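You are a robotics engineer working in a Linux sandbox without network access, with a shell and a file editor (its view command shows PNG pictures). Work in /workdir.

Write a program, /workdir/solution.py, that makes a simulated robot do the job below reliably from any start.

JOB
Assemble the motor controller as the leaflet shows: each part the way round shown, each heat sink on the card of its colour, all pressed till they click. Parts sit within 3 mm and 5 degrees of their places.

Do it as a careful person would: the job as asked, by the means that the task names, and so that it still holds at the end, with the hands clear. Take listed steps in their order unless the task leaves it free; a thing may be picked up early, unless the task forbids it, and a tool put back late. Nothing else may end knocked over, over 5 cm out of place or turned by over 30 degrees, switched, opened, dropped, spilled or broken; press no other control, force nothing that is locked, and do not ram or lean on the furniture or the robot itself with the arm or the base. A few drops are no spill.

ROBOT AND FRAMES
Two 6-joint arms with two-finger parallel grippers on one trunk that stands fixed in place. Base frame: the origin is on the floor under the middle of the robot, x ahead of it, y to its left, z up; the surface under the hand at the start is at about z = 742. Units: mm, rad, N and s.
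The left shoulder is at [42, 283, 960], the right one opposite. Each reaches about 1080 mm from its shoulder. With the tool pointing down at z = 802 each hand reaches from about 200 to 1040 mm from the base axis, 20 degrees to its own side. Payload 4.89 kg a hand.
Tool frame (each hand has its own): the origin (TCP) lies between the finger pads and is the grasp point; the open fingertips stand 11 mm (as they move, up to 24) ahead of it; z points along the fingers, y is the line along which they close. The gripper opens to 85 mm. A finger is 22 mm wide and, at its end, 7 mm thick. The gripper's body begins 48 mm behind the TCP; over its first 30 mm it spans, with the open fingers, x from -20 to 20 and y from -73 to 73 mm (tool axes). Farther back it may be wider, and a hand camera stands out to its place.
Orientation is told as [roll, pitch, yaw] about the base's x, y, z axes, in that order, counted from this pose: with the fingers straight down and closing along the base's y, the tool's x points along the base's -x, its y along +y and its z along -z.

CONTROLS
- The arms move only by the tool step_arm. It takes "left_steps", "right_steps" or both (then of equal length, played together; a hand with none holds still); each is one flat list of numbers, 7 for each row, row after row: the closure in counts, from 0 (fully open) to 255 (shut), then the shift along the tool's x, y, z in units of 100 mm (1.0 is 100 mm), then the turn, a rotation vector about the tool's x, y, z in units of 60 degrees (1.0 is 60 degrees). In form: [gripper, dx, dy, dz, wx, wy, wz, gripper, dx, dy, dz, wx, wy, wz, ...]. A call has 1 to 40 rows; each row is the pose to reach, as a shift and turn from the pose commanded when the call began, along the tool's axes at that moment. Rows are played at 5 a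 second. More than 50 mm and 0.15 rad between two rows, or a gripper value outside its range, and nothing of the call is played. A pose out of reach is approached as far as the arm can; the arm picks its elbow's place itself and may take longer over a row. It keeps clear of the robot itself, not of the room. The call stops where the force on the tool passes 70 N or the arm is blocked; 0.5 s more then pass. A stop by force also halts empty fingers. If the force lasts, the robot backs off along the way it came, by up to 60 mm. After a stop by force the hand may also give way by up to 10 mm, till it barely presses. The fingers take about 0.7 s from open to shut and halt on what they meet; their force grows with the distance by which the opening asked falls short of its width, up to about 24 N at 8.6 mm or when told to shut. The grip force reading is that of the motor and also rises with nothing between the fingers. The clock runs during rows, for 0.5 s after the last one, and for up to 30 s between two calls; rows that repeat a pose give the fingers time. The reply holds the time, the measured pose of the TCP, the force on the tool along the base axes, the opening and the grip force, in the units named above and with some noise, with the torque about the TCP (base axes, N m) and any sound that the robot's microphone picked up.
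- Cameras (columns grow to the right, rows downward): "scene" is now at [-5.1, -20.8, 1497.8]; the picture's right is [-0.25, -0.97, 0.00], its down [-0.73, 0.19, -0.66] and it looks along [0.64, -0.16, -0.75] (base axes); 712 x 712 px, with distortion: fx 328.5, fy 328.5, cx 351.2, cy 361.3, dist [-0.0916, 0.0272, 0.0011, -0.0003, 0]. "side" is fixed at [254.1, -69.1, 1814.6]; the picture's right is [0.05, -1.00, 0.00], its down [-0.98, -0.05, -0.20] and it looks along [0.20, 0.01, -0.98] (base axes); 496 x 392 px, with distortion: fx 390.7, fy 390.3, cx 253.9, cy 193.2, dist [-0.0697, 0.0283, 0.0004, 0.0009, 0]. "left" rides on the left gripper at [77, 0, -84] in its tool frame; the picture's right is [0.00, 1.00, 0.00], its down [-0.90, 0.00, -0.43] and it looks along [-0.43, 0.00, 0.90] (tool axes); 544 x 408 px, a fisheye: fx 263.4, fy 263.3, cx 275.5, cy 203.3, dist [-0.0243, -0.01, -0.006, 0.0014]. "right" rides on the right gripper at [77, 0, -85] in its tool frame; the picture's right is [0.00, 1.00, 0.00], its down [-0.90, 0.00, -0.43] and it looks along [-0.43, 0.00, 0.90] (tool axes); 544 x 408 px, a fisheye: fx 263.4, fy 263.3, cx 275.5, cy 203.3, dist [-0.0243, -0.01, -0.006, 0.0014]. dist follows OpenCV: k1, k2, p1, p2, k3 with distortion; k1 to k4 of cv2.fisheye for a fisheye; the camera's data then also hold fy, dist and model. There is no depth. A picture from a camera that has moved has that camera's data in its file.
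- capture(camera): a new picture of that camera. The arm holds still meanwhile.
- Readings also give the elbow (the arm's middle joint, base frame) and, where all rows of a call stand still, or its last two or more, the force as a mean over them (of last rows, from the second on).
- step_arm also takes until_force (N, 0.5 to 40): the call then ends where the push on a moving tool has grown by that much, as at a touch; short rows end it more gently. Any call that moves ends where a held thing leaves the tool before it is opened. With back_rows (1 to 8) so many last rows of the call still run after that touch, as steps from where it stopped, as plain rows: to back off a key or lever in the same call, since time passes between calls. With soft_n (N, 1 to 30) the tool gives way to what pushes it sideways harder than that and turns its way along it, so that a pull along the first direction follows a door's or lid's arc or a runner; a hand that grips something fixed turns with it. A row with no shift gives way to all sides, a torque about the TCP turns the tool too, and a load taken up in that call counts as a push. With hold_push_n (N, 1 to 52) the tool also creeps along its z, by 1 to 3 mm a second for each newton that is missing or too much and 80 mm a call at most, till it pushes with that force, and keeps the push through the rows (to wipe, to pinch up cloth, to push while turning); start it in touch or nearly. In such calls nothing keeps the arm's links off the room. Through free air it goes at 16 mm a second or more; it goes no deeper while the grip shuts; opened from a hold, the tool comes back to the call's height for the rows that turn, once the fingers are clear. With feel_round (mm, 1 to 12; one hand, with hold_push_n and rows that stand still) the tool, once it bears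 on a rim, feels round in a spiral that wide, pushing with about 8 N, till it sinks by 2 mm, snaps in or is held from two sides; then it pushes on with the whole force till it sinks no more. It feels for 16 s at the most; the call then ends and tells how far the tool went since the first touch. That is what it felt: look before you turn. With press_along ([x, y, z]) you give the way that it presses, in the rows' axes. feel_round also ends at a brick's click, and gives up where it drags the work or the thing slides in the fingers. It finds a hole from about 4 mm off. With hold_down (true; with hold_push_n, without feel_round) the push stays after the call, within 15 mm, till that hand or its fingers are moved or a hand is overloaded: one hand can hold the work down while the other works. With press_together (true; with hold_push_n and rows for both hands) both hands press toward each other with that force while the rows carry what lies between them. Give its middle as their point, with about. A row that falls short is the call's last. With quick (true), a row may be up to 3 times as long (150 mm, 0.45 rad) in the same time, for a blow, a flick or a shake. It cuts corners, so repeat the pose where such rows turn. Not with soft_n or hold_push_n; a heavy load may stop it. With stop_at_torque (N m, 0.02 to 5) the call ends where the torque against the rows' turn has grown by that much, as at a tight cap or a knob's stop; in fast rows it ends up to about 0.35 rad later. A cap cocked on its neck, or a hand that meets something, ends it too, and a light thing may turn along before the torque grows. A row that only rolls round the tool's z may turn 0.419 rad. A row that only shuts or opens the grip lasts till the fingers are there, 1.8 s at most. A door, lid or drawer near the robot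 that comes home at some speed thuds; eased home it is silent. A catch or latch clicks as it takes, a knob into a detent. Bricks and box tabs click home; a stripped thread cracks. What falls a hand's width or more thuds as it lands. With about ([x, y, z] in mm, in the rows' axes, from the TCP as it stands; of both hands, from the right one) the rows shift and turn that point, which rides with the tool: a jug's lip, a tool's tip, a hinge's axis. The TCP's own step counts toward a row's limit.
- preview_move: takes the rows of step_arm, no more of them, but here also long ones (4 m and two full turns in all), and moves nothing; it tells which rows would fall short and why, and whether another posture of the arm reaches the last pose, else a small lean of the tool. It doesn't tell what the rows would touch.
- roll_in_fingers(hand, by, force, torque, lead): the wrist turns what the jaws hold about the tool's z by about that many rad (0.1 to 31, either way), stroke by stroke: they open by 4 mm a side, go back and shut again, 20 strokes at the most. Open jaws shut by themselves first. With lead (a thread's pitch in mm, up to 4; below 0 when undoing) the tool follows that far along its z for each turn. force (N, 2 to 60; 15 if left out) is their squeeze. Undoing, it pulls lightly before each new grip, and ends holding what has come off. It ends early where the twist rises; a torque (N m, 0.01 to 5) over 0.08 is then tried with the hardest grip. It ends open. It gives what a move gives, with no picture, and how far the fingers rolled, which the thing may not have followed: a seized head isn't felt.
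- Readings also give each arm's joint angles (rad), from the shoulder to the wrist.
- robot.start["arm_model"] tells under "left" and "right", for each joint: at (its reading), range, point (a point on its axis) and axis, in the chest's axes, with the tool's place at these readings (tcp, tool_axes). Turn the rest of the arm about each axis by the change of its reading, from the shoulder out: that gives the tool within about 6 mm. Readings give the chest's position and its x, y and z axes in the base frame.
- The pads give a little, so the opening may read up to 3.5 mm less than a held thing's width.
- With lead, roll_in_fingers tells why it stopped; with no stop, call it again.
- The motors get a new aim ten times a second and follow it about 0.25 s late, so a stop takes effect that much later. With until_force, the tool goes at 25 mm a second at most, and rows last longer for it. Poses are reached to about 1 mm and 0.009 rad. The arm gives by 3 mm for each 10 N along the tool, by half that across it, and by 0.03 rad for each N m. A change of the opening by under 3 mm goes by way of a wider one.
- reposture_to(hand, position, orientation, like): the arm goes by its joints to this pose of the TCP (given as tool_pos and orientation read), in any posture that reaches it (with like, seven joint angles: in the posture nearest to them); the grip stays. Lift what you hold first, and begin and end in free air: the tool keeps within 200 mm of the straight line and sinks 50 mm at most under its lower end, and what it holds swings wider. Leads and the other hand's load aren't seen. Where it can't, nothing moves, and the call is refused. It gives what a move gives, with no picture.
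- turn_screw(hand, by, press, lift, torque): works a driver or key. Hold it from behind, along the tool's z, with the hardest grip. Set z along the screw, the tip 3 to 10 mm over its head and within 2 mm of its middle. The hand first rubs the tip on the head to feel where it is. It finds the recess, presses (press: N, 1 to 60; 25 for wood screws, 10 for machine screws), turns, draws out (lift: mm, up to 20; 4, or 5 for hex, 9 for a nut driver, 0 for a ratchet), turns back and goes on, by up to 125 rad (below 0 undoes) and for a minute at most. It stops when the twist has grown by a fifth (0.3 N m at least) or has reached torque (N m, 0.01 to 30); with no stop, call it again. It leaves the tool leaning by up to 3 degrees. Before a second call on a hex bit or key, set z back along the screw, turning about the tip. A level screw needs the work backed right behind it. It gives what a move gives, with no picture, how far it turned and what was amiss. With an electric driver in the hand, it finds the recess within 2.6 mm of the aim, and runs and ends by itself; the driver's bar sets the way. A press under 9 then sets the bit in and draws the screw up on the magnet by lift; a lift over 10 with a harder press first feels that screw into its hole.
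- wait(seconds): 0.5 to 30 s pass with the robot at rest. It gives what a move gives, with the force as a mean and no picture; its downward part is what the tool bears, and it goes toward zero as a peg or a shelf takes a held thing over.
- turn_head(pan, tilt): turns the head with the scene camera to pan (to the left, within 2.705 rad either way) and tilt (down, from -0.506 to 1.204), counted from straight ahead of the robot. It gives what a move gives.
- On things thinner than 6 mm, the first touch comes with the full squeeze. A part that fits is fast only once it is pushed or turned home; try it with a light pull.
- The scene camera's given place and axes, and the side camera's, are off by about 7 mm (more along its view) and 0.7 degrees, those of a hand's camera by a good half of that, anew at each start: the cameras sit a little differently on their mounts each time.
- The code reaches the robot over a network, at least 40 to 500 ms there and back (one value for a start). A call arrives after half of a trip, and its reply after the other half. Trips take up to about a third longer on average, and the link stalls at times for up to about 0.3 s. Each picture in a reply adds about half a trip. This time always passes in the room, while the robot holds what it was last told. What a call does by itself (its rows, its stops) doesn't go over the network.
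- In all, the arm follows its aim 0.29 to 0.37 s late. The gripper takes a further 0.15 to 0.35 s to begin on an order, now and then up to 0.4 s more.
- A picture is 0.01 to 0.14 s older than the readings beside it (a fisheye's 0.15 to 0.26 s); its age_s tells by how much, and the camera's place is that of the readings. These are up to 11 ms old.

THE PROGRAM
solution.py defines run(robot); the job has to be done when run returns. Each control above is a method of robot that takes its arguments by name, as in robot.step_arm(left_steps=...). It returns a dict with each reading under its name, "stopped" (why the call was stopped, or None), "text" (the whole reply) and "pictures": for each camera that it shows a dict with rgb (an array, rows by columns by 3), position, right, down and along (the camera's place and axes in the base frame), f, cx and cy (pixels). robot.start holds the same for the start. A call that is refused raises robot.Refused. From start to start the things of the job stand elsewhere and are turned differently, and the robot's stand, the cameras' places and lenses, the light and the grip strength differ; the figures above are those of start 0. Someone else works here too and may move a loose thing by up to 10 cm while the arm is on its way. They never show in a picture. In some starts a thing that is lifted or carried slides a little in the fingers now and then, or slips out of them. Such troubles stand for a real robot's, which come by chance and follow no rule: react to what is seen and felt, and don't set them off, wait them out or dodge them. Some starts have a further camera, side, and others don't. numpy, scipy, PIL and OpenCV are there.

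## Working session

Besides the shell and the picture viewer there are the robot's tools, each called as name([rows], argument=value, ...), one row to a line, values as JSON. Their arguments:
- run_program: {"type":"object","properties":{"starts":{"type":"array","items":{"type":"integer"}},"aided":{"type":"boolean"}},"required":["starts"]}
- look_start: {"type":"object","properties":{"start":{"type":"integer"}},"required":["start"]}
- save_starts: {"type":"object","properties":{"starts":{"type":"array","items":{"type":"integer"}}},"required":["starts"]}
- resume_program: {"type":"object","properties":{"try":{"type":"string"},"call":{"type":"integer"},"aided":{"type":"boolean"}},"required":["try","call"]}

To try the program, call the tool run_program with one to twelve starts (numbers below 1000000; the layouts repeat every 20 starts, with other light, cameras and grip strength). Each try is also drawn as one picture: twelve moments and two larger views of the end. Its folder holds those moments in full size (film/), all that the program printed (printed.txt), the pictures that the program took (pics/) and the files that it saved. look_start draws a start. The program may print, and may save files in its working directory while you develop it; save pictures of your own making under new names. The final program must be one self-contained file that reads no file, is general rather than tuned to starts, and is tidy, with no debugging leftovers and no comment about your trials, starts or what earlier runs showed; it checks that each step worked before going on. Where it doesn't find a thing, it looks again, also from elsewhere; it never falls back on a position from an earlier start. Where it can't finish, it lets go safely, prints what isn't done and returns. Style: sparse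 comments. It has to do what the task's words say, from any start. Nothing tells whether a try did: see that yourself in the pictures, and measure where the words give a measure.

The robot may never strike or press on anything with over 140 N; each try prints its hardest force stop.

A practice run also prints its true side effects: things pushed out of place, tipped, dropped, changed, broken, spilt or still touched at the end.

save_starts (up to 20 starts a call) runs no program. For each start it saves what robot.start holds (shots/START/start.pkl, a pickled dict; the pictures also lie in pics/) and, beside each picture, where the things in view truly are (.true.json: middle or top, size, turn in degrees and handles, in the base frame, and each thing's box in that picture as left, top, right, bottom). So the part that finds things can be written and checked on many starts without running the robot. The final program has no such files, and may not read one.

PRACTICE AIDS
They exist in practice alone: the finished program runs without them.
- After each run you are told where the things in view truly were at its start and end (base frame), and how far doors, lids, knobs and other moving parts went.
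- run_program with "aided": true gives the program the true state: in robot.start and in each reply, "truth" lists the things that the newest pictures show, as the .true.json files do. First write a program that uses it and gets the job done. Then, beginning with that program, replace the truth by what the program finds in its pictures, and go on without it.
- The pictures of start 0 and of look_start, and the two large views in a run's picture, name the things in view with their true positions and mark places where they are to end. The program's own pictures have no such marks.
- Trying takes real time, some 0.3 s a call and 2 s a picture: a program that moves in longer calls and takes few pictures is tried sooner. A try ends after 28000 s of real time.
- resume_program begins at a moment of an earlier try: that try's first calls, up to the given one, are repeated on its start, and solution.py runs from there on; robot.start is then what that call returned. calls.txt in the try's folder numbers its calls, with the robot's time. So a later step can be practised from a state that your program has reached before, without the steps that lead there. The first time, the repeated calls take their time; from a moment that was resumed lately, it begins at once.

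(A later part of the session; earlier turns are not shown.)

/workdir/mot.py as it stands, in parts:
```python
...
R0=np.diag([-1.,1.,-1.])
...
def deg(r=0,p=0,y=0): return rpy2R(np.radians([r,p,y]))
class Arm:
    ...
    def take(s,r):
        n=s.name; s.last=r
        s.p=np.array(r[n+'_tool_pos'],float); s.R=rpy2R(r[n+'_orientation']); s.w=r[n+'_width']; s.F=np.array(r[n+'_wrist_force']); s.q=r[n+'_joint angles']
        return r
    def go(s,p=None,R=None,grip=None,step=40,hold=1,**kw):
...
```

View /workdir/v/a.png

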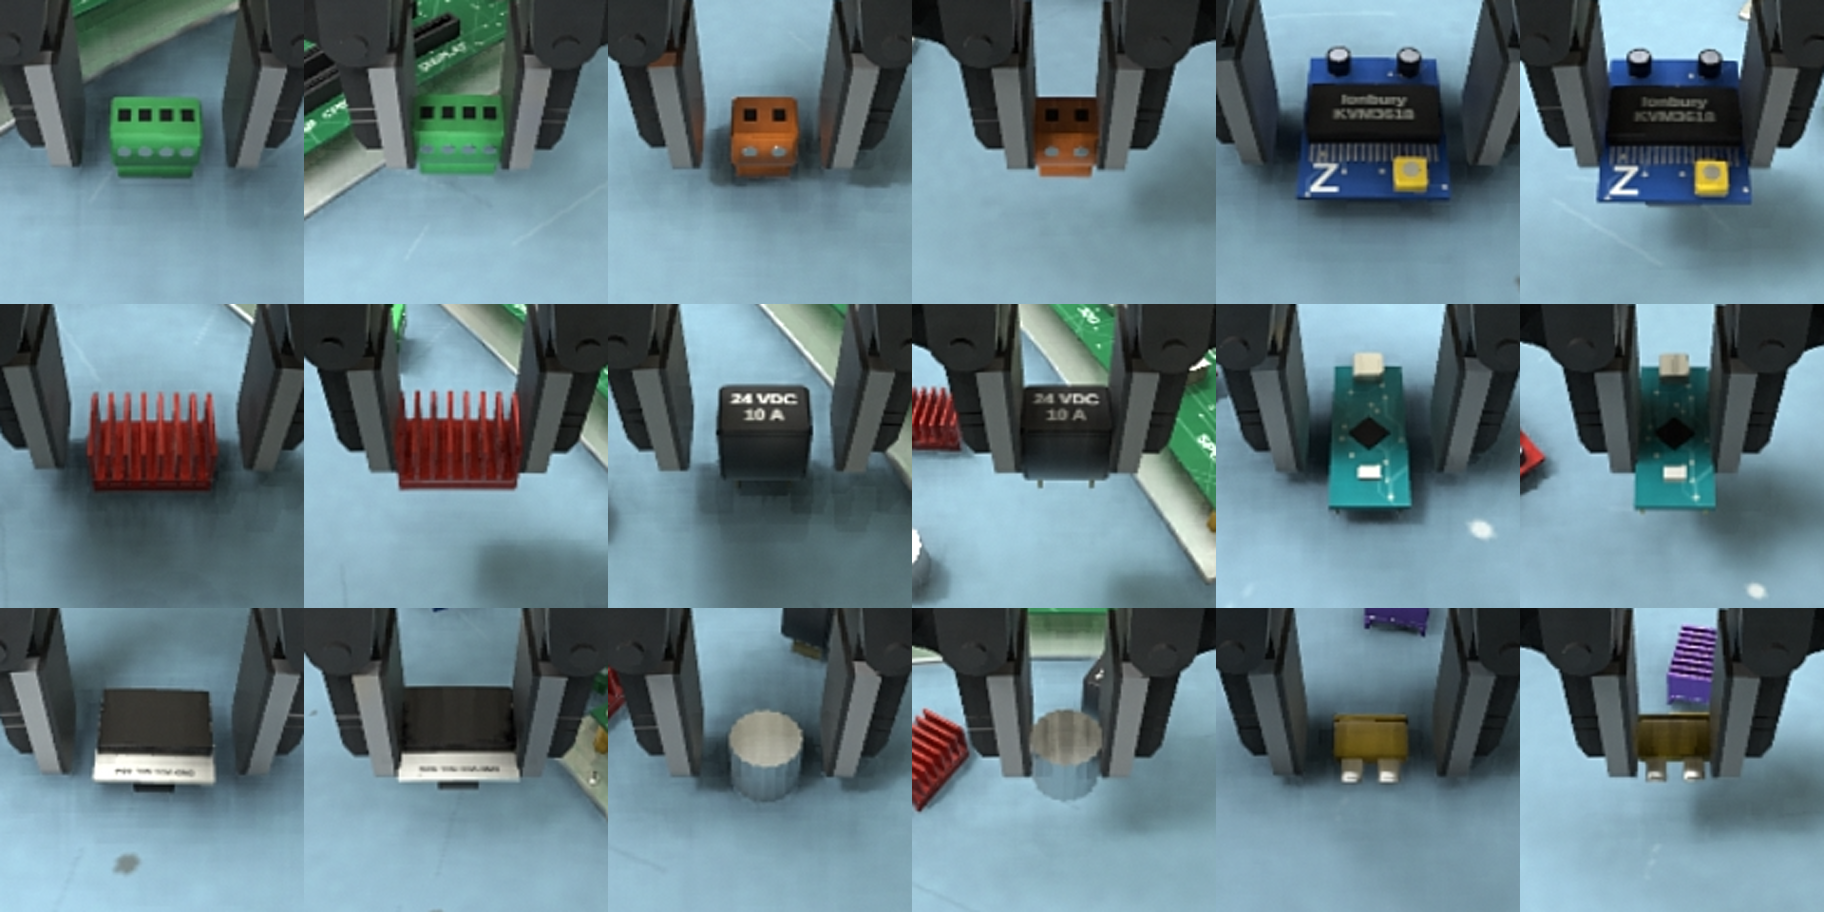

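View /workdir/v/b.png

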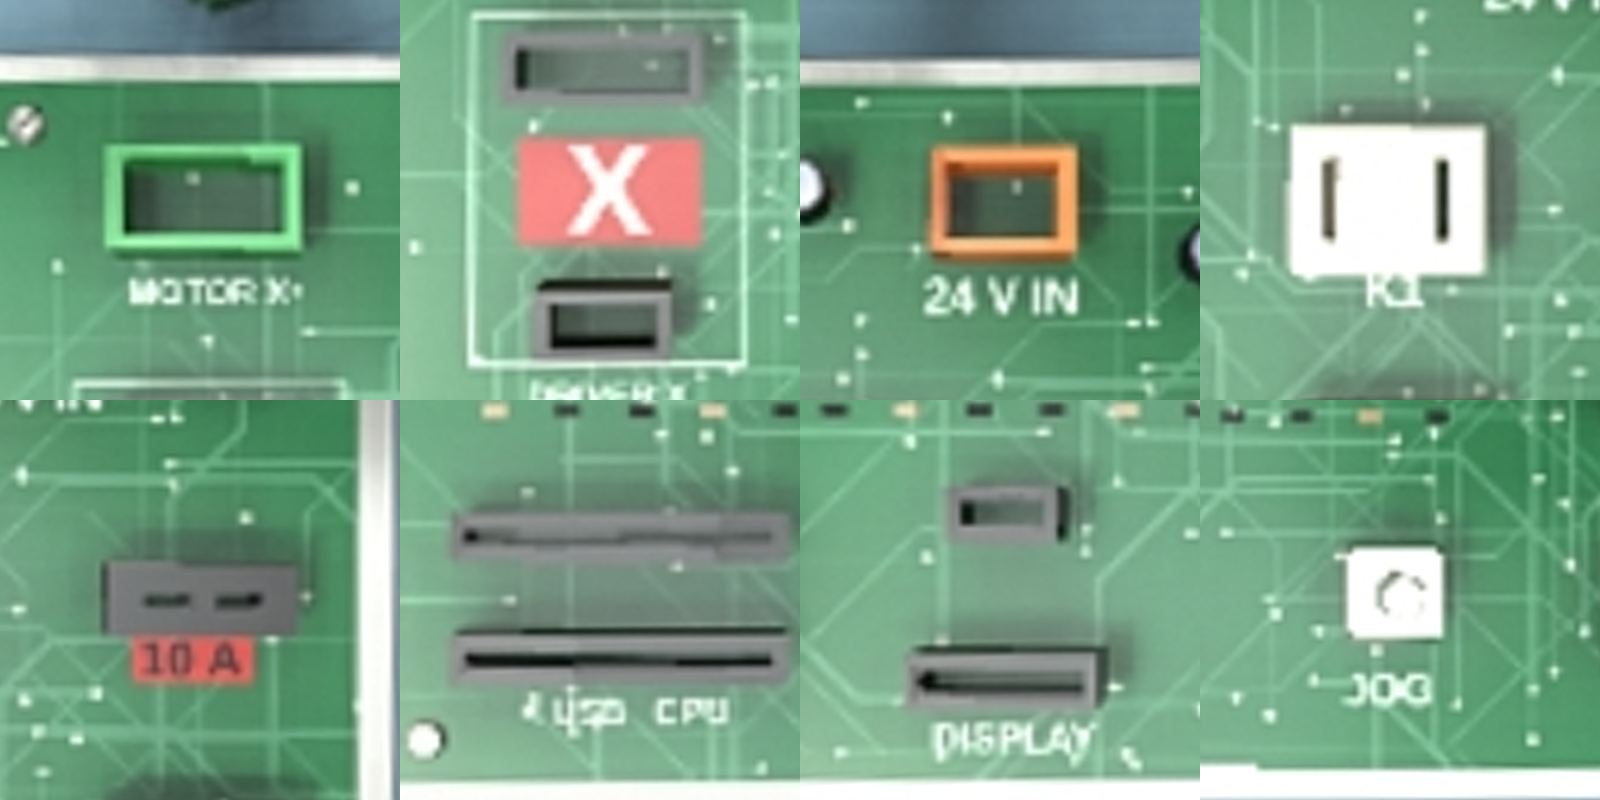

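```bash
cd /workdir; cat mot.py > solution.py; cat >> solution.py <<'E'
def run(robot):
    A=Arm(robot,'right')
    A.go([560,-150,850],deg(),hold=2)
    np.set_printoptions(precision=2,suppress=True,linewidth=200)
    p0=A.p.copy(); cmd=np.zeros(6); out=[]
    def st(d,hold=1):
        nonlocal cmd
        d=np.array(d,float); cmd=cmd+d
        row=[0,*(R0@d[:3]/100),*(R0@d[3:]*1e-3/np.radians(60))]
        r=A.take(robot.step_arm(right_steps=[float(x) for x in row*hold]))
        print(cmd,A.p-p0,np.array(r['right_orientation'])*1e3,np.round(A.q,3).tolist(),A.F)
    for i in range(3): st(np.zeros(6))
    for ax,s in ((0,.3),(1,.3),(2,.3),(5,3),(3,3)):
        for sg,n in ((1,5),(-1,10),(1,5)):
            for i in range(n): st(np.eye(6)[ax]*s*sg)
        print()
    for i in range(6): st([0,0,-3,0,0,0])
    for i in range(3): st([0,0,3,0,0,0])
    for i in range(3): st([0,0,-3,0,0,0])
    for i in range(4):
        r=A.take(robot.wait(seconds=.5)); print(A.p-p0,r['right_orientation'],A.F)
E
```

```text
(no output)
```

run_program(starts=[0], aided=true)

```text
start 0: the program ran to its end; ended at 132 s after 120 calls; force stops 0; side effects: none; picture: runs/006_start0/film.png
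truly, at the start (base frame, mm): red driver card middle [466.0, 174.0, 750.0], turned 159.0 degrees; red heat sink middle [421.0, -173.0, 750.0], turned -33.0 degrees; purple driver card middle [744.0, 144.0, 750.0], turned -69.0 degrees; purple heat sink middle [641.0, 131.0, 750.0], turned 22.0 degrees; blue driver card middle [377.0, -42.0, 750.0], turned -62.0 degrees; blue heat sink middle [745.0, -42.0, 750.0], turned 82.0 degrees; green terminal block middle [445.0, -81.0, 752.0], turned 51.0 degrees; green terminal block middle [666.0, -59.0, 752.0], turned -160.0 degrees; green terminal block middle [710.0, -100.0, 752.0], turned 30.0 degrees; orange terminal block middle [558.0, -371.0, 752.0], turned 103.0 degrees; black relay middle [727.0, -447.0, 756.0], turned -72.0 degrees; black relay middle [447.0, -243.0, 756.0], turned -28.0 degrees; black relay middle [684.0, -222.0, 756.0], turned -63.0 degrees; red blade fuse middle [720.0, -167.0, 744.0], turned 115.0 degrees; yellow blade fuse middle [582.0, 105.0, 744.0], turned 123.0 degrees; processor module middle [475.0, 100.0, 749.0], turned -152.0 degrees
truly, at the end (base frame, mm): red driver card middle [466.0, 174.0, 750.0], turned 159.0 degrees; red heat sink middle [421.0, -173.0, 750.0], turned -33.0 degrees; purple driver card middle [744.0, 144.0, 750.0], turned -69.0 degrees; purple heat sink middle [641.0, 131.0, 750.0], turned 22.0 degrees; blue driver card middle [377.0, -42.0, 750.0], turned -62.0 degrees; blue heat sink middle [745.0, -42.0, 750.0], turned 82.0 degrees; green terminal block middle [445.0, -81.0, 752.0], turned 51.0 degrees; green terminal block middle [666.0, -59.0, 752.0], turned -160.0 degrees; green terminal block middle [710.0, -100.0, 752.0], turned 30.0 degrees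; orange terminal block middle [558.0, -371.0, 752.0], turned 103.0 degrees; black relay middle [727.0, -447.0, 756.0], turned -72.0 degrees; black relay middle [447.0, -243.0, 756.0], turned -28.0 degrees; black relay middle [684.0, -222.0, 756.0], turned -63.0 degrees; red blade fuse middle [720.0, -167.0, 744.0], turned 115.0 degrees; yellow blade fuse middle [582.0, 105.0, 744.0], turned 123.0 degrees; processor module middle [475.0, 100.0, 749.0], turned -152.0 degrees
.389, 0.0, 1.909, 2.295, 1.578, 0.26] [-0.7 -0.1 -0.1]
[ -0.  -0.  -0. -15.   0.   0.] [ 0.1  0.3 -0.6] [-16.   4.   0.] [0.264, 0.391, 0.0, 1.906, 2.288, 1.587, 0.264] [ 0.9  0.9 -0.1]
[ -0.  -0.  -0. -12.   0.   0.] [ 0.   0.4 -0.6] [-9.  2.  0.] [0.262, 0.389, 0.0, 1.909, 2.295, 1.578, 0.26] [-0.1  0.1  0.9]
[-0. -0. -0. -9.  0.  0.] [ 0.   0.2 -0.6] [-9.  2.  0.] [0.262, 0.389, 0.0, 1.909, 2.295, 1.578, 0.26] [-0.9 -1.1 -0.4]
[-0. -0. -0. -6.  0.  0.] [ 0.   0.2 -0.6] [-9.  2.  0.] [0.262, 0.389, 0.0, 1.909, 2.295, 1.578, 0.26] [ 0.  -0.2  0. ]
[-0. -0. -0. -3.  0.  0.] [ 0.   0.4 -0.5] [0. 0. 0.] [0.258, 0.386, 0.0, 1.915, 2.302, 1.571, 0.257] [ 0.1 -0.5  0.6]
[-0. -0. -0.  0.  0.  0.] [ 0.   0.2 -0.6] [0. 0. 0.] [0.258, 0.386, 0.0, 1.915, 2.302, 1.571, 0.257] [ 0.6 -0.7 -0.5]

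[-0. -0. -3.  0.  0.  0.] [-0.1  0.4 -3.6] [0. 0. 0.] [0.258, 0.391, 0.0, 1.918, 2.309, 1.571, 0.257] [-0.6 -0.2  0.4]
[-0. -0. -6.  0.  0.  0.] [ 0.1  0.3 -6.7] [0. 0. 0.] [0.258, 0.396, 0.0, 1.92, 2.316, 1.571, 0.257] [ 0.2 -0.4 -0.2]
[-0. -0. -9.  0.  0.  0.] [  0.    0.3 -10. ] [0. 0. 0.] [0.258, 0.403, 0.0, 1.922, 2.325, 1.571, 0.257] [0.3 0.  0.9]
[ -0.  -0. -12.   0.   0.   0.] [  0.    0.5 -12.7] [0. 0. 0.] [0.258, 0.407, 0.0, 1.925, 2.332, 1.571, 0.257] [ 0.  -0.2 -0.5]
[ -0.  -0. -15.   0.   0.   0.] [  0.2   0.4 -14.9] [0. 0. 0.] [0.258, 0.41, 0.0, 1.927, 2.337, 1.571, 0.257] [ 0.1  1.  -1.2]
[ -0.  -0. -18.   0.   0.   0.] [  0.1   0.4 -18.3] [0. 0. 0.] [0.258, 0.417, 0.0, 1.929, 2.346, 1.571, 0.257] [-0.8 -0.5 -1.2]
[ -0.  -0. -15.   0.   0.   0.] [ -0.1  -0.6 -16.1] [0. 0. 0.] [0.257, 0.412, 0.0, 1.929, 2.34, 1.571, 0.257] [ 0.4  0.6 -0.3]
[ -0.  -0. -12.   0.   0.   0.] [ -0.2  -0.3 -13.3] [0. 0. 0.] [0.257, 0.407, 0.0, 1.927, 2.334, 1.571, 0.257] [ 0.  -0.3  0.8]
[-0. -0. -9.  0.  0.  0.] [ 0.  -0.4 -9.1] [0. 0. 0.] [0.257, 0.4, 0.0, 1.923, 2.323, 1.571, 0.257] [ 0.8 -0.1  0.5]
[ -0.  -0. -12.   0.   0.   0.] [ -0.1  -0.1 -12.4] [0. 0. 0.] [0.257, 0.405, 0.0, 1.925, 2.332, 1.571, 0.257] [ 0.   0.1 -0.3]
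[ -0.  -0. -15.   0.   0.   0.] [  0.   -0.3 -15.3] [0. 0. 0.] [0.257, 0.41, 0.0, 1.927, 2.339, 1.571, 0.257] [-1.  -0.1 -0.1]
[ -0.  -0. -18.   0.   0.   0.] [  0.3   0.7 -18.4] [0. 0. 0.] [0.258, 0.417, 0.0, 1.927, 2.346, 1.571, 0.258] [ 0.9 -0.1 -0.3]
[  0.3   0.6 -18.4] [0.0, 0.0, 0.0] [-0.2  0.4  0.1]
[  0.3   0.6 -18.4] [0.0, 0.0, 0.0] [ 0.  -0.7 -0.7]
[  0.2   0.6 -18.5] [0.0, 0.0, 0.0] [-0.5  0.  -0.6]
[  0.3   0.6 -18.5] [0.0, 0.0, 0.0] [ 0.1 -0.3 -0.2]
```

```bash
cd /workdir; cat runs/006*/printed.txt | cut -c1-135
```

```text
[0. 0. 0. 0. 0. 0.] [-0.1 -0.1  0. ] [0. 0. 0.] [0.257, 0.386, 0.0, 1.915, 2.3, 1.571, 0.257] [ 0.1 -0.6  0. ]
[0. 0. 0. 0. 0. 0.] [0. 0. 0.] [0. 0. 0.] [0.257, 0.386, 0.0, 1.915, 2.3, 1.571, 0.257] [ 0.1 -0.2 -0.2]
[0. 0. 0. 0. 0. 0.] [ 0.  -0.1  0. ] [0. 0. 0.] [0.257, 0.386, 0.0, 1.915, 2.3, 1.571, 0.257] [ 0.3 -0.2 -0.2]
[0.3 0.  0.  0.  0.  0. ] [0. 0. 0.] [0. 0. 0.] [0.257, 0.386, 0.0, 1.915, 2.3, 1.571, 0.257] [-0.6 -0.3  0. ]
[0.6 0.  0.  0.  0.  0. ] [ 0.  -0.1  0. ] [0. 0. 0.] [0.257, 0.386, 0.0, 1.915, 2.3, 1.571, 0.257] [ 0.5  0.3 -0.2]
[0.9 0.  0.  0.  0.  0. ] [ 1.1  0.9 -0.3] [0. 0. 0.] [0.258, 0.387, 0.0, 1.911, 2.299, 1.571, 0.258] [-0.1 -0.1  0.2]
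[1.2 0.  0.  0.  0.  0. ] [ 1.2  0.9 -0.3] [0. 0. 0.] [0.258, 0.387, 0.0, 1.911, 2.299, 1.571, 0.258] [-0.9  0.7 -0.1]
[1.5 0.  0.  0.  0.  0. ] [ 1.2  0.9 -0.3] [0. 0. 0.] [0.258, 0.387, 0.0, 1.911, 2.299, 1.571, 0.258] [ 0.  -0.4  0.3]
[1.2 0.  0.  0.  0.  0. ] [ 1.2  0.9 -0.3] [0. 0. 0.] [0.258, 0.387, 0.0, 1.911, 2.299, 1.571, 0.258] [0.3 0.1 0.3]
[0.9 0.  0.  0.  0.  0. ] [ 1.2  0.9 -0.3] [0. 0. 0.] [0.258, 0.387, 0.0, 1.911, 2.299, 1.571, 0.258] [0.2 0.5 0.1]
[0.6 0.  0.  0.  0.  0. ] [ 1.2  0.9 -0.3] [0. 0. 0.] [0.258, 0.387, 0.0, 1.911, 2.299, 1.571, 0.258] [-0.1  0.3  0.4]
[0.3 0.  0.  0.  0.  0. ] [ 1.2  0.9 -0.3] [0. 0. 0.] [0.258, 0.387, 0.0, 1.911, 2.299, 1.571, 0.258] [ 0.3  0.2 -0.3]
[-0.  0.  0.  0.  0.  0.] [-0.1  0.1 -0.1] [0. 0. 0.] [0.257, 0.386, 0.0, 1.915, 2.3, 1.571, 0.257] [-0.5 -1.4  0.9]
[-0.3  0.   0.   0.   0.   0. ] [-0.2  0.1 -0.2] [0. 0. 0.] [0.257, 0.386, 0.0, 1.915, 2.3, 1.571, 0.257] [0.3 0.4 0.4]
[-0.6  0.   0.   0.   0.   0. ] [-0.2  0.1 -0.2] [0. 0. 0.] [0.257, 0.386, 0.0, 1.915, 2.3, 1.571, 0.257] [-0.1  0.7 -0.7]
[-0.9  0.   0.   0.   0.   0. ] [-0.9  0.3 -1.1] [0. 0. 0.] [0.258, 0.386, 0.0, 1.918, 2.304, 1.571, 0.258] [ 0.2 -0.4 -0.1]
[-1.2  0.   0.   0.   0.   0. ] [-0.9  0.3 -1.1] [0. 0. 0.] [0.258, 0.386, 0.0, 1.918, 2.302, 1.571, 0.258] [-0.7 -1.  -0.7]
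[-1.5  0.   0.   0.   0.   0. ] [-0.9  0.3 -1.1] [0. 0. 0.] [0.258, 0.386, 0.0, 1.918, 2.302, 1.571, 0.258] [-0.6 -0.2  0.5]
[-1.2  0.   0.   0.   0.   0. ] [-0.9  0.2 -1.1] [0. 0. 0.] [0.258, 0.386, 0.0, 1.918, 2.302, 1.571, 0.258] [-0.7  0.1  0.5]
[-0.9  0.   0.   0.   0.   0. ] [-0.9  0.3 -1.1] [0. 0. 0.] [0.258, 0.386, 0.0, 1.918, 2.302, 1.571, 0.258] [-0.1 -0.6  0.9]
[-0.6  0.   0.   0.   0.   0. ] [ 0.  0. -1.] [0. 0. 0.] [0.257, 0.387, 0.0, 1.915, 2.302, 1.571, 0.257] [ 0.9 -0.4  0.1]
[-0.3  0.   0.   0.   0.   0. ] [ 0.  0. -1.] [0. 0. 0.] [0.257, 0.387, 0.0, 1.915, 2.302, 1.571, 0.257] [ 0.1 -0.2 -0.7]
[-0.  0.  0.  0.  0.  0.] [ 0.  0. -1.] [0. 0. 0.] [0.257, 0.387, 0.0, 1.915, 2.302, 1.571, 0.257] [ 0.1  0.5 -0.3]

[-0.   0.3  0.   0.   0.   0. ] [ 0.  0. -1.] [0. 0. 0.] [0.257, 0.387, 0.0, 1.915, 2.302, 1.571, 0.257] [0.  0.2 0. ]
[-0.   0.6  0.   0.   0.   0. ] [ 0.  0. -1.] [0. 0. 0.] [0.257, 0.387, 0.0, 1.915, 2.302, 1.571, 0.257] [-0.1  0.3  0.2]
[-0.   0.9  0.   0.   0.   0. ] [ 0.3  0.8 -1.1] [0. 0. 0.] [0.258, 0.387, 0.0, 1.913, 2.3, 1.571, 0.258] [-0.2 -0.4  0.1]
[-0.   1.2  0.   0.   0.   0. ] [ 0.3  0.8 -1.1] [0. 0. 0.] [0.258, 0.387, 0.0, 1.913, 2.302, 1.571, 0.258] [ 0.2 -0.3  0.5]
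[-0.   1.5  0.   0.   0.   0. ] [ 0.3  0.8 -1.1] [0. 0. 0.] [0.258, 0.387, 0.0, 1.913, 2.302, 1.571, 0.258] [-0.4 -0.4  0.8]
[-0.   1.2  0.   0.   0.   0. ] [ 0.3  0.8 -1.1] [0. 0. 0.] [0.258, 0.387, 0.0, 1.913, 2.302, 1.571, 0.258] [-0.9  0.  -0.2]
[-0.   0.9  0.   0.   0.   0. ] [ 0.3  0.8 -1.1] [0. 0. 0.] [0.258, 0.387, 0.0, 1.913, 2.302, 1.571, 0.258] [-1.  -0.7 -0.4]
[-0.   0.6  0.   0.   0.   0. ] [ 0.3  0.8 -1.1] [0. 0. 0.] [0.258, 0.387, 0.0, 1.913, 2.302, 1.571, 0.258] [ 0.2  0.6 -0.8]
[-0.   0.3  0.   0.   0.   0. ] [ 0.1  0.  -1. ] [0. 0. 0.] [0.257, 0.387, 0.0, 1.915, 2.302, 1.571, 0.257] [ 0.  -0.1  0.3]
[-0. -0.  0.  0.  0.  0.] [ 0.  0. -1.] [0. 0. 0.] [0.257, 0.387, 0.0, 1.915, 2.302, 1.571, 0.257] [-0.6  0.4  0.3]
[-0.  -0.3  0.   0.   0.   0. ] [ 0.   0.1 -1.1] [0. 0. 0.] [0.257, 0.387, 0.0, 1.915, 2.302, 1.571, 0.257] [-0.6  1.   0.3]
[-0.  -0.6  0.   0.   0.   0. ] [-0.3 -1.  -1. ] [0. 0. 0.] [0.255, 0.386, 0.0, 1.918, 2.302, 1.571, 0.255] [1.1 0.2 0.3]
[-0.  -0.9  0.   0.   0.   0. ] [-0.3 -1.  -1. ] [0. 0. 0.] [0.255, 0.386, 0.0, 1.916, 2.302, 1.571, 0.255] [-0.1 -0.2  0.4]
[-0.  -1.2  0.   0.   0.   0. ] [-0.3 -1.  -1. ] [0. 0. 0.] [0.255, 0.386, 0.0, 1.916, 2.302, 1.571, 0.255] [1.  0.1 0.3]
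[-0.  -1.5  0.   0.   0.   0. ] [-0.3 -1.  -1. ] [0. 0. 0.] [0.255, 0.386, 0.0, 1.916, 2.302, 1.571, 0.255] [ 0.2  0.8 -0.5]
[-0.  -1.2  0.   0.   0.   0. ] [-0.3 -1.  -1. ] [0. 0. 0.] [0.255, 0.386, 0.0, 1.916, 2.302, 1.571, 0.255] [0.9 0.4 0.1]
[-0.  -0.9  0.   0.   0.   0. ] [-0.3 -1.  -1. ] [0. 0. 0.] [0.255, 0.386, 0.0, 1.916, 2.302, 1.571, 0.255] [-0.3 -0.2  0.1]
[-0.  -0.6  0.   0.   0.   0. ] [ 0.   0.2 -0.7] [0. 0. 0.] [0.257, 0.387, 0.0, 1.915, 2.302, 1.571, 0.257] [0.3 0.  0.1]
[-0.  -0.3  0.   0.   0.   0. ] [ 0.   0.2 -0.7] [0. 0. 0.] [0.257, 0.387, 0.0, 1.915, 2.302, 1.571, 0.257] [-0.5  0.2  0.1]
[-0. -0.  0.  0.  0.  0.] [ 0.   0.2 -0.7] [0. 0. 0.] [0.257, 0.387, 0.0, 1.915, 2.302, 1.571, 0.257] [-0.4  0.4  0. ]

[-0.  -0.   0.3  0.   0.   0. ] [ 0.   0.2 -0.7] [0. 0. 0.] [0.257, 0.387, 0.0, 1.915, 2.302, 1.571, 0.257] [-0.2  0.6  0.9]
[-0.  -0.   0.6  0.   0.   0. ] [ 0.1 -0.1  0.1] [0. 0. 0.] [0.257, 0.386, 0.0, 1.915, 2.299, 1.571, 0.257] [ 1.  -0.1 -0.3]
[-0.  -0.   0.9  0.   0.   0. ] [ 0.1 -0.1  0.1] [0. 0. 0.] [0.257, 0.386, 0.0, 1.915, 2.299, 1.571, 0.257] [-0.1 -0.2 -0.6]
[-0.  -0.   1.2  0.   0.   0. ] [ 0.1 -0.1  0.1] [0. 0. 0.] [0.257, 0.386, 0.0, 1.915, 2.299, 1.571, 0.257] [-0.5 -1.3  0. ]
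[-0.  -0.   1.5  0.   0.   0. ] [0.1 0.1 1. ] [0. 0. 0.] [0.257, 0.384, 0.0, 1.913, 2.297, 1.571, 0.257] [-0.2  0.   0. ]
[-0.  -0.   1.2  0.   0.   0. ] [0.  0.1 0.1] [0. 0. 0.] [0.257, 0.386, 0.0, 1.915, 2.299, 1.571, 0.257] [ 0.3  0.8 -0.2]
[-0.  -0.   0.9  0.   0.   0. ] [-0.1  0.1  0.1] [0. 0. 0.] [0.257, 0.386, 0.0, 1.915, 2.299, 1.571, 0.257] [-0.2  1.2  0.2]
[-0.  -0.   0.6  0.   0.   0. ] [-0.1  0.1  0.1] [0. 0. 0.] [0.257, 0.386, 0.0, 1.915, 2.299, 1.571, 0.257] [ 0.4 -0.4  0.2]
[-0.  -0.   0.3  0.   0.   0. ] [-0.1  0.1  0.1] [0. 0. 0.] [0.257, 0.386, 0.0, 1.915, 2.299, 1.571, 0.257] [-0.3  0.9 -0.3]
[-0. -0. -0.  0.  0.  0.] [ 0.1  0.2 -0.9] [0. 0. 0.] [0.257, 0.387, 0.0, 1.915, 2.302, 1.571, 0.257] [-0.6  0.   0.5]
[-0.  -0.  -0.3  0.   0.   0. ] [ 0.1  0.2 -0.9] [0. 0. 0.] [0.257, 0.387, 0.0, 1.915, 2.302, 1.571, 0.257] [0.4 0.  0.4]
[-0.  -0.  -0.6  0.   0.   0. ] [ 0.1  0.2 -0.9] [0. 0. 0.] [0.257, 0.387, 0.0, 1.915, 2.302, 1.571, 0.257] [ 0.1 -0.5 -0.5]
[-0.  -0.  -0.9  0.   0.   0. ] [ 0.1  0.2 -1.7] [0. 0. 0.] [0.257, 0.387, 0.0, 1.916, 2.304, 1.571, 0.257] [-0.5 -0.3 -0.3]
[-0.  -0.  -1.2  0.   0.   0. ] [ 0.1  0.1 -1.8] [0. 0. 0.] [0.257, 0.387, 0.0, 1.916, 2.304, 1.571, 0.257] [-0.2 -0.4  0. ]
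[-0.  -0.  -1.5  0.   0.   0. ] [ 0.1  0.1 -1.8] [0. 0. 0.] [0.257, 0.387, 0.0, 1.916, 2.304, 1.571, 0.257] [-0.4  0.  -0.2]
[-0.  -0.  -1.2  0.   0.   0. ] [ 0.1  0.1 -1.8] [0. 0. 0.] [0.257, 0.387, 0.0, 1.916, 2.304, 1.571, 0.257] [-0.4 -0.1 -0.3]
[-0.  -0.  -0.9  0.   0.   0. ] [ 0.1  0.2 -1.8] [0. 0. 0.] [0.257, 0.387, 0.0, 1.916, 2.304, 1.571, 0.257] [0.6 0.4 0.2]
[-0.  -0.  -0.6  0.   0.   0. ] [ 0.1  0.2 -1.8] [0. 0. 0.] [0.257, 0.387, 0.0, 1.916, 2.304, 1.571, 0.257] [-0.7  0.4 -0.5]
[-0.  -0.  -0.3  0.   0.   0. ] [-0.1  0.  -0.8] [0. 0. 0.] [0.257, 0.386, 0.0, 1.915, 2.302, 1.571, 0.257] [0.3 0.  0.2]
[-0. -0. -0.  0.  0.  0.] [ 0.   0.1 -0.8] [0. 0. 0.] [0.257, 0.386, 0.0, 1.915, 2.302, 1.571, 0.257] [0.7 0.2 0.8]

[-0. -0. -0.  0.  0.  3.] [ 0.   0.1 -0.8] [0. 0. 0.] [0.257, 0.386, 0.0, 1.915, 2.302, 1.571, 0.257] [ 0.1 -1.1 -1. ]
[-0. -0. -0.  0.  0.  6.] [ 0.   0.1 -0.8] [0. 0. 9.] [0.257, 0.386, 0.0, 1.915, 2.302, 1.571, 0.248] [0.6 0.7 0.3]
[-0. -0. -0.  0.  0.  9.] [ 0.   0.1 -0.8] [0. 0. 9.] [0.257, 0.386, 0.0, 1.915, 2.302, 1.571, 0.248] [-0.6 -0.2 -0.8]
[-0. -0. -0.  0.  0. 12.] [ 0.   0.1 -0.8] [0. 0. 9.] [0.257, 0.386, 0.0, 1.915, 2.302, 1.571, 0.248] [-0.6  0.2 -0.1]
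[-0. -0. -0.  0.  0. 15.] [ 0.   0.1 -0.7] [ 0.  0. 17.] [0.257, 0.386, 0.0, 1.915, 2.302, 1.571, 0.239] [ 0.2  0.1 -0.3]
[-0. -0. -0.  0.  0. 12.] [ 0.   0.1 -0.7] [0. 0. 9.] [0.257, 0.386, 0.0, 1.915, 2.302, 1.571, 0.25] [ 0.3 -0.1 -0.7]
[-0. -0. -0.  0.  0.  9.] [ 0.   0.1 -0.7] [0. 0. 9.] [0.257, 0.386, 0.0, 1.915, 2.302, 1.571, 0.248] [-0.3  0.  -0.2]
[-0. -0. -0.  0.  0.  6.] [ 0.   0.1 -0.7] [0. 0. 9.] [0.257, 0.386, 0.0, 1.915, 2.302, 1.571, 0.248] [-0.2  0.3 -0.2]
[-0. -0. -0.  0.  0.  3.] [ 0.   0.1 -0.7] [0. 0. 0.] [0.257, 0.386, 0.0, 1.915, 2.302, 1.571, 0.258] [-0.3  0.8  0.4]
[-0. -0. -0.  0.  0.  0.] [ 0.   0.1 -0.7] [0. 0. 0.] [0.257, 0.386, 0.0, 1.915, 2.302, 1.571, 0.257] [0.7 0.1 0.7]
[-0. -0. -0.  0.  0. -3.] [ 0.   0.1 -0.7] [0. 0. 0.] [0.257, 0.386, 0.0, 1.915, 2.302, 1.571, 0.257] [ 0.2  0.6 -0.3]
[-0. -0. -0.  0.  0. -6.] [ 0.   0.1 -0.7] [ 0.  0. -9.] [0.257, 0.386, 0.0, 1.915, 2.302, 1.571, 0.265] [-0.2  0.4  0.6]
[-0. -0. -0.  0.  0. -9.] [ 0.   0.1 -0.7] [ 0.  0. -9.] [0.257, 0.386, 0.0, 1.915, 2.302, 1.571, 0.265] [0.4 0.  0.4]
[ -0.  -0.  -0.   0.   0. -12.] [ 0.   0.1 -0.7] [ 0.  0. -9.] [0.257, 0.386, 0.0, 1.915, 2.302, 1.571, 0.265] [-0.5 -0.7 -1. ]
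[ -0.  -0.  -0.   0.   0. -15.] [ 0.   0.1 -0.7] [  0.   0. -17.] [0.257, 0.386, 0.0, 1.915, 2.302, 1.571, 0.274] [ 0.4 -0.4  0.2]
[ -0.  -0.  -0.   0.   0. -12.] [ 0.   0.1 -0.7] [  0.   0. -17.] [0.257, 0.386, 0.0, 1.915, 2.302, 1.571, 0.274] [ 0.7 -0.3 -0.1]
[-0. -0. -0.  0.  0. -9.] [ 0.   0.1 -0.7] [ 0.  0. -9.] [0.257, 0.386, 0.0, 1.915, 2.302, 1.571, 0.265] [-0.4 -0.2 -0.6]
[-0. -0. -0.  0.  0. -6.] [ 0.   0.1 -0.7] [ 0.  0. -9.] [0.257, 0.386, 0.0, 1.915, 2.302, 1.571, 0.265] [-0.8  0.  -0.6]
[-0. -0. -0.  0.  0. -3.] [ 0.   0.1 -0.7] [0. 0. 0.] [0.257, 0.386, 0.0, 1.915, 2.302, 1.571, 0.257] [0.5 0.4 0.1]
[-0. -0. -0.  0.  0.  0.] [ 0.   0.1 -0.7] [0. 0. 0.] [0.257, 0.386, 0.0, 1.915, 2.302, 1.571, 0.257] [ 0.3 -0.6  0.1]

[-0. -0. -0.  3.  0.  0.] [ 0.   0.1 -0.7] [0. 0. 0.] [0.257, 0.386, 0.0, 1.915, 2.302, 1.571, 0.257] [-0.1 -1.   0.1]
[-0. -0. -0.  6.  0.  0.] [ 0.1  0.1 -0.6] [ 9. -4.  0.] [0.253, 0.384, 0.0, 1.92, 2.309, 1.564, 0.253] [ 0.   0.4 -0.2]
[-0. -0. -0.  9.  0.  0.] [ 0.   0.  -0.6] [ 9. -2.  0.] [0.253, 0.384, 0.0, 1.92, 2.309, 1.564, 0.253] [0.7 0.1 0.1]
[-0. -0. -0. 12.  0.  0.] [ 0.   0.  -0.6] [ 9. -2.  0.] [0.253, 0.384, 0.0, 1.92, 2.309, 1.564, 0.253] [0.1 0.2 0.6]
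[-0. -0. -0. 15.  0.  0.] [ 0.   0.  -0.6] [ 9. -2.  0.] [0.253, 0.384, 0.0, 1.92, 2.309, 1.564, 0.253] [-0.2 -0.8  0.4]
[-0. -0. -0. 12.  0.  0.] [ 0.   0.  -0.6] [ 9. -2.  0.] [0.253, 0.384, 0.0, 1.92, 2.309, 1.564, 0.253] [-0.3  0.3  0.1]
[-0. -0. -0.  9.  0.  0.] [ 0.   0.  -0.7] [ 9. -2.  0.] [0.253, 0.384, 0.0, 1.92, 2.309, 1.564, 0.253] [ 1.1  0.5 -1.5]
[-0. -0. -0.  6.  0.  0.] [ 0.   0.  -0.7] [ 9. -2.  0.] [0.253, 0.384, 0.0, 1.92, 2.309, 1.564, 0.253] [ 0.1 -0.7 -0.7]
[-0. -0. -0.  3.  0.  0.] [-0.1  0.  -0.7] [0. 0. 0.] [0.257, 0.386, 0.0, 1.915, 2.302, 1.571, 0.257] [-0.5 -0.5 -0.9]
[-0. -0. -0.  0.  0.  0.] [ 0.   0.2 -0.6] [0. 0. 0.] [0.257, 0.386, 0.0, 1.915, 2.302, 1.571, 0.257] [-0.2  1.2  1. ]
[-0. -0. -0. -3.  0.  0.] [ 0.   0.2 -0.6] [0. 0. 0.] [0.257, 0.386, 0.0, 1.915, 2.302, 1.571, 0.257] [-0.2  0.   0.1]
[-0. -0. -0. -6.  0.  0.] [-0.1  0.1 -0.6] [-9.  1.  0.] [0.26, 0.389, 0.0, 1.911, 2.295, 1.58, 0.26] [ 0.3 -0.3  0.2]
[-0. -0. -0. -9.  0.  0.] [ 0.   0.3 -0.6] [-9.  1.  0.] [0.26, 0.389, 0.0, 1.909, 2.295, 1.578, 0.26] [ 0.7  0.2 -0.6]
[ -0.  -0.  -0. -12.   0.   0.] [ 0.   0.3 -0.6] [-9.  1.  0.] [0.26, 0.389, 0.0, 1.909, 2.295, 1.578, 0.26] [-0.7 -0.1 -0.1]
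[ -0.  -0.  -0. -15.   0.   0.] [ 0.1  0.3 -0.6] [-16.   4.   0.] [0.264, 0.391, 0.0, 1.906, 2.288, 1.587, 0.264] [ 0.9  0.9 -0.1]
[ -0.  -0.  -0. -12.   0.   0.] [ 0.   0.4 -0.6] [-9.  2.  0.] [0.262, 0.389, 0.0, 1.909, 2.295, 1.578, 0.26] [-0.1  0.1  0.9]
[-0. -0. -0. -9.  0.  0.] [ 0.   0.2 -0.6] [-9.  2.  0.] [0.262, 0.389, 0.0, 1.909, 2.295, 1.578, 0.26] [-0.9 -1.1 -0.4]
[-0. -0. -0. -6.  0.  0.] [ 0.   0.2 -0.6] [-9.  2.  0.] [0.262, 0.389, 0.0, 1.909, 2.295, 1.578, 0.26] [ 0.  -0.2  0. ]
[-0. -0. -0. -3.  0.  0.] [ 0.   0.4 -0.5] [0. 0. 0.] [0.258, 0.386, 0.0, 1.915, 2.302, 1.571, 0.257] [ 0.1 -0.5  0.6]
[-0. -0. -0.  0.  0.  0.] [ 0.   0.2 -0.6] [0. 0. 0.] [0.258, 0.386, 0.0, 1.915, 2.302, 1.571, 0.257] [ 0.6 -0.7 -0.5]

[-0. -0. -3.  0.  0.  0.] [-0.1  0.4 -3.6] [0. 0. 0.] [0.258, 0.391, 0.0, 1.918, 2.309, 1.571, 0.257] [-0.6 -0.2  0.4]
[-0. -0. -6.  0.  0.  0.] [ 0.1  0.3 -6.7] [0. 0. 0.] [0.258, 0.396, 0.0, 1.92, 2.316, 1.571, 0.257] [ 0.2 -0.4 -0.2]
[-0. -0. -9.  0.  0.  0.] [  0.    0.3 -10. ] [0. 0. 0.] [0.258, 0.403, 0.0, 1.922, 2.325, 1.571, 0.257] [0.3 0.  0.9]
[ -0.  -0. -12.   0.   0.   0.] [  0.    0.5 -12.7] [0. 0. 0.] [0.258, 0.407, 0.0, 1.925, 2.332, 1.571, 0.257] [ 0.  -0.2 -0.5]
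[ -0.  -0. -15.   0.   0.   0.] [  0.2   0.4 -14.9] [0. 0. 0.] [0.258, 0.41, 0.0, 1.927, 2.337, 1.571, 0.257] [ 0.1  1.  -1.2]
[ -0.  -0. -18.   0.   0.   0.] [  0.1   0.4 -18.3] [0. 0. 0.] [0.258, 0.417, 0.0, 1.929, 2.346, 1.571, 0.257] [-0.8 -0.5 -1.2]
[ -0.  -0. -15.   0.   0.   0.] [ -0.1  -0.6 -16.1] [0. 0. 0.] [0.257, 0.412, 0.0, 1.929, 2.34, 1.571, 0.257] [ 0.4  0.6 -0.3]
[ -0.  -0. -12.   0.   0.   0.] [ -0.2  -0.3 -13.3] [0. 0. 0.] [0.257, 0.407, 0.0, 1.927, 2.334, 1.571, 0.257] [ 0.  -0.3  0.8]
[-0. -0. -9.  0.  0.  0.] [ 0.  -0.4 -9.1] [0. 0. 0.] [0.257, 0.4, 0.0, 1.923, 2.323, 1.571, 0.257] [ 0.8 -0.1  0.5]
[ -0.  -0. -12.   0.   0.   0.] [ -0.1  -0.1 -12.4] [0. 0. 0.] [0.257, 0.405, 0.0, 1.925, 2.332, 1.571, 0.257] [ 0.   0.1 -0.3]
[ -0.  -0. -15.   0.   0.   0.] [  0.   -0.3 -15.3] [0. 0. 0.] [0.257, 0.41, 0.0, 1.927, 2.339, 1.571, 0.257] [-1.  -0.1 -0.1]
[ -0.  -0. -18.   0.   0.   0.] [  0.3   0.7 -18.4] [0. 0. 0.] [0.258, 0.417, 0.0, 1.927, 2.346, 1.571, 0.258] [ 0.9 -0.1 -0.3]
[  0.3   0.6 -18.4] [0.0, 0.0, 0.0] [-0.2  0.4  0.1]
[  0.3   0.6 -18.4] [0.0, 0.0, 0.0] [ 0.  -0.7 -0.7]
[  0.2   0.6 -18.5] [0.0, 0.0, 0.0] [-0.5  0.  -0.6]
[  0.3   0.6 -18.5] [0.0, 0.0, 0.0] [ 0.1 -0.3 -0.2]
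```

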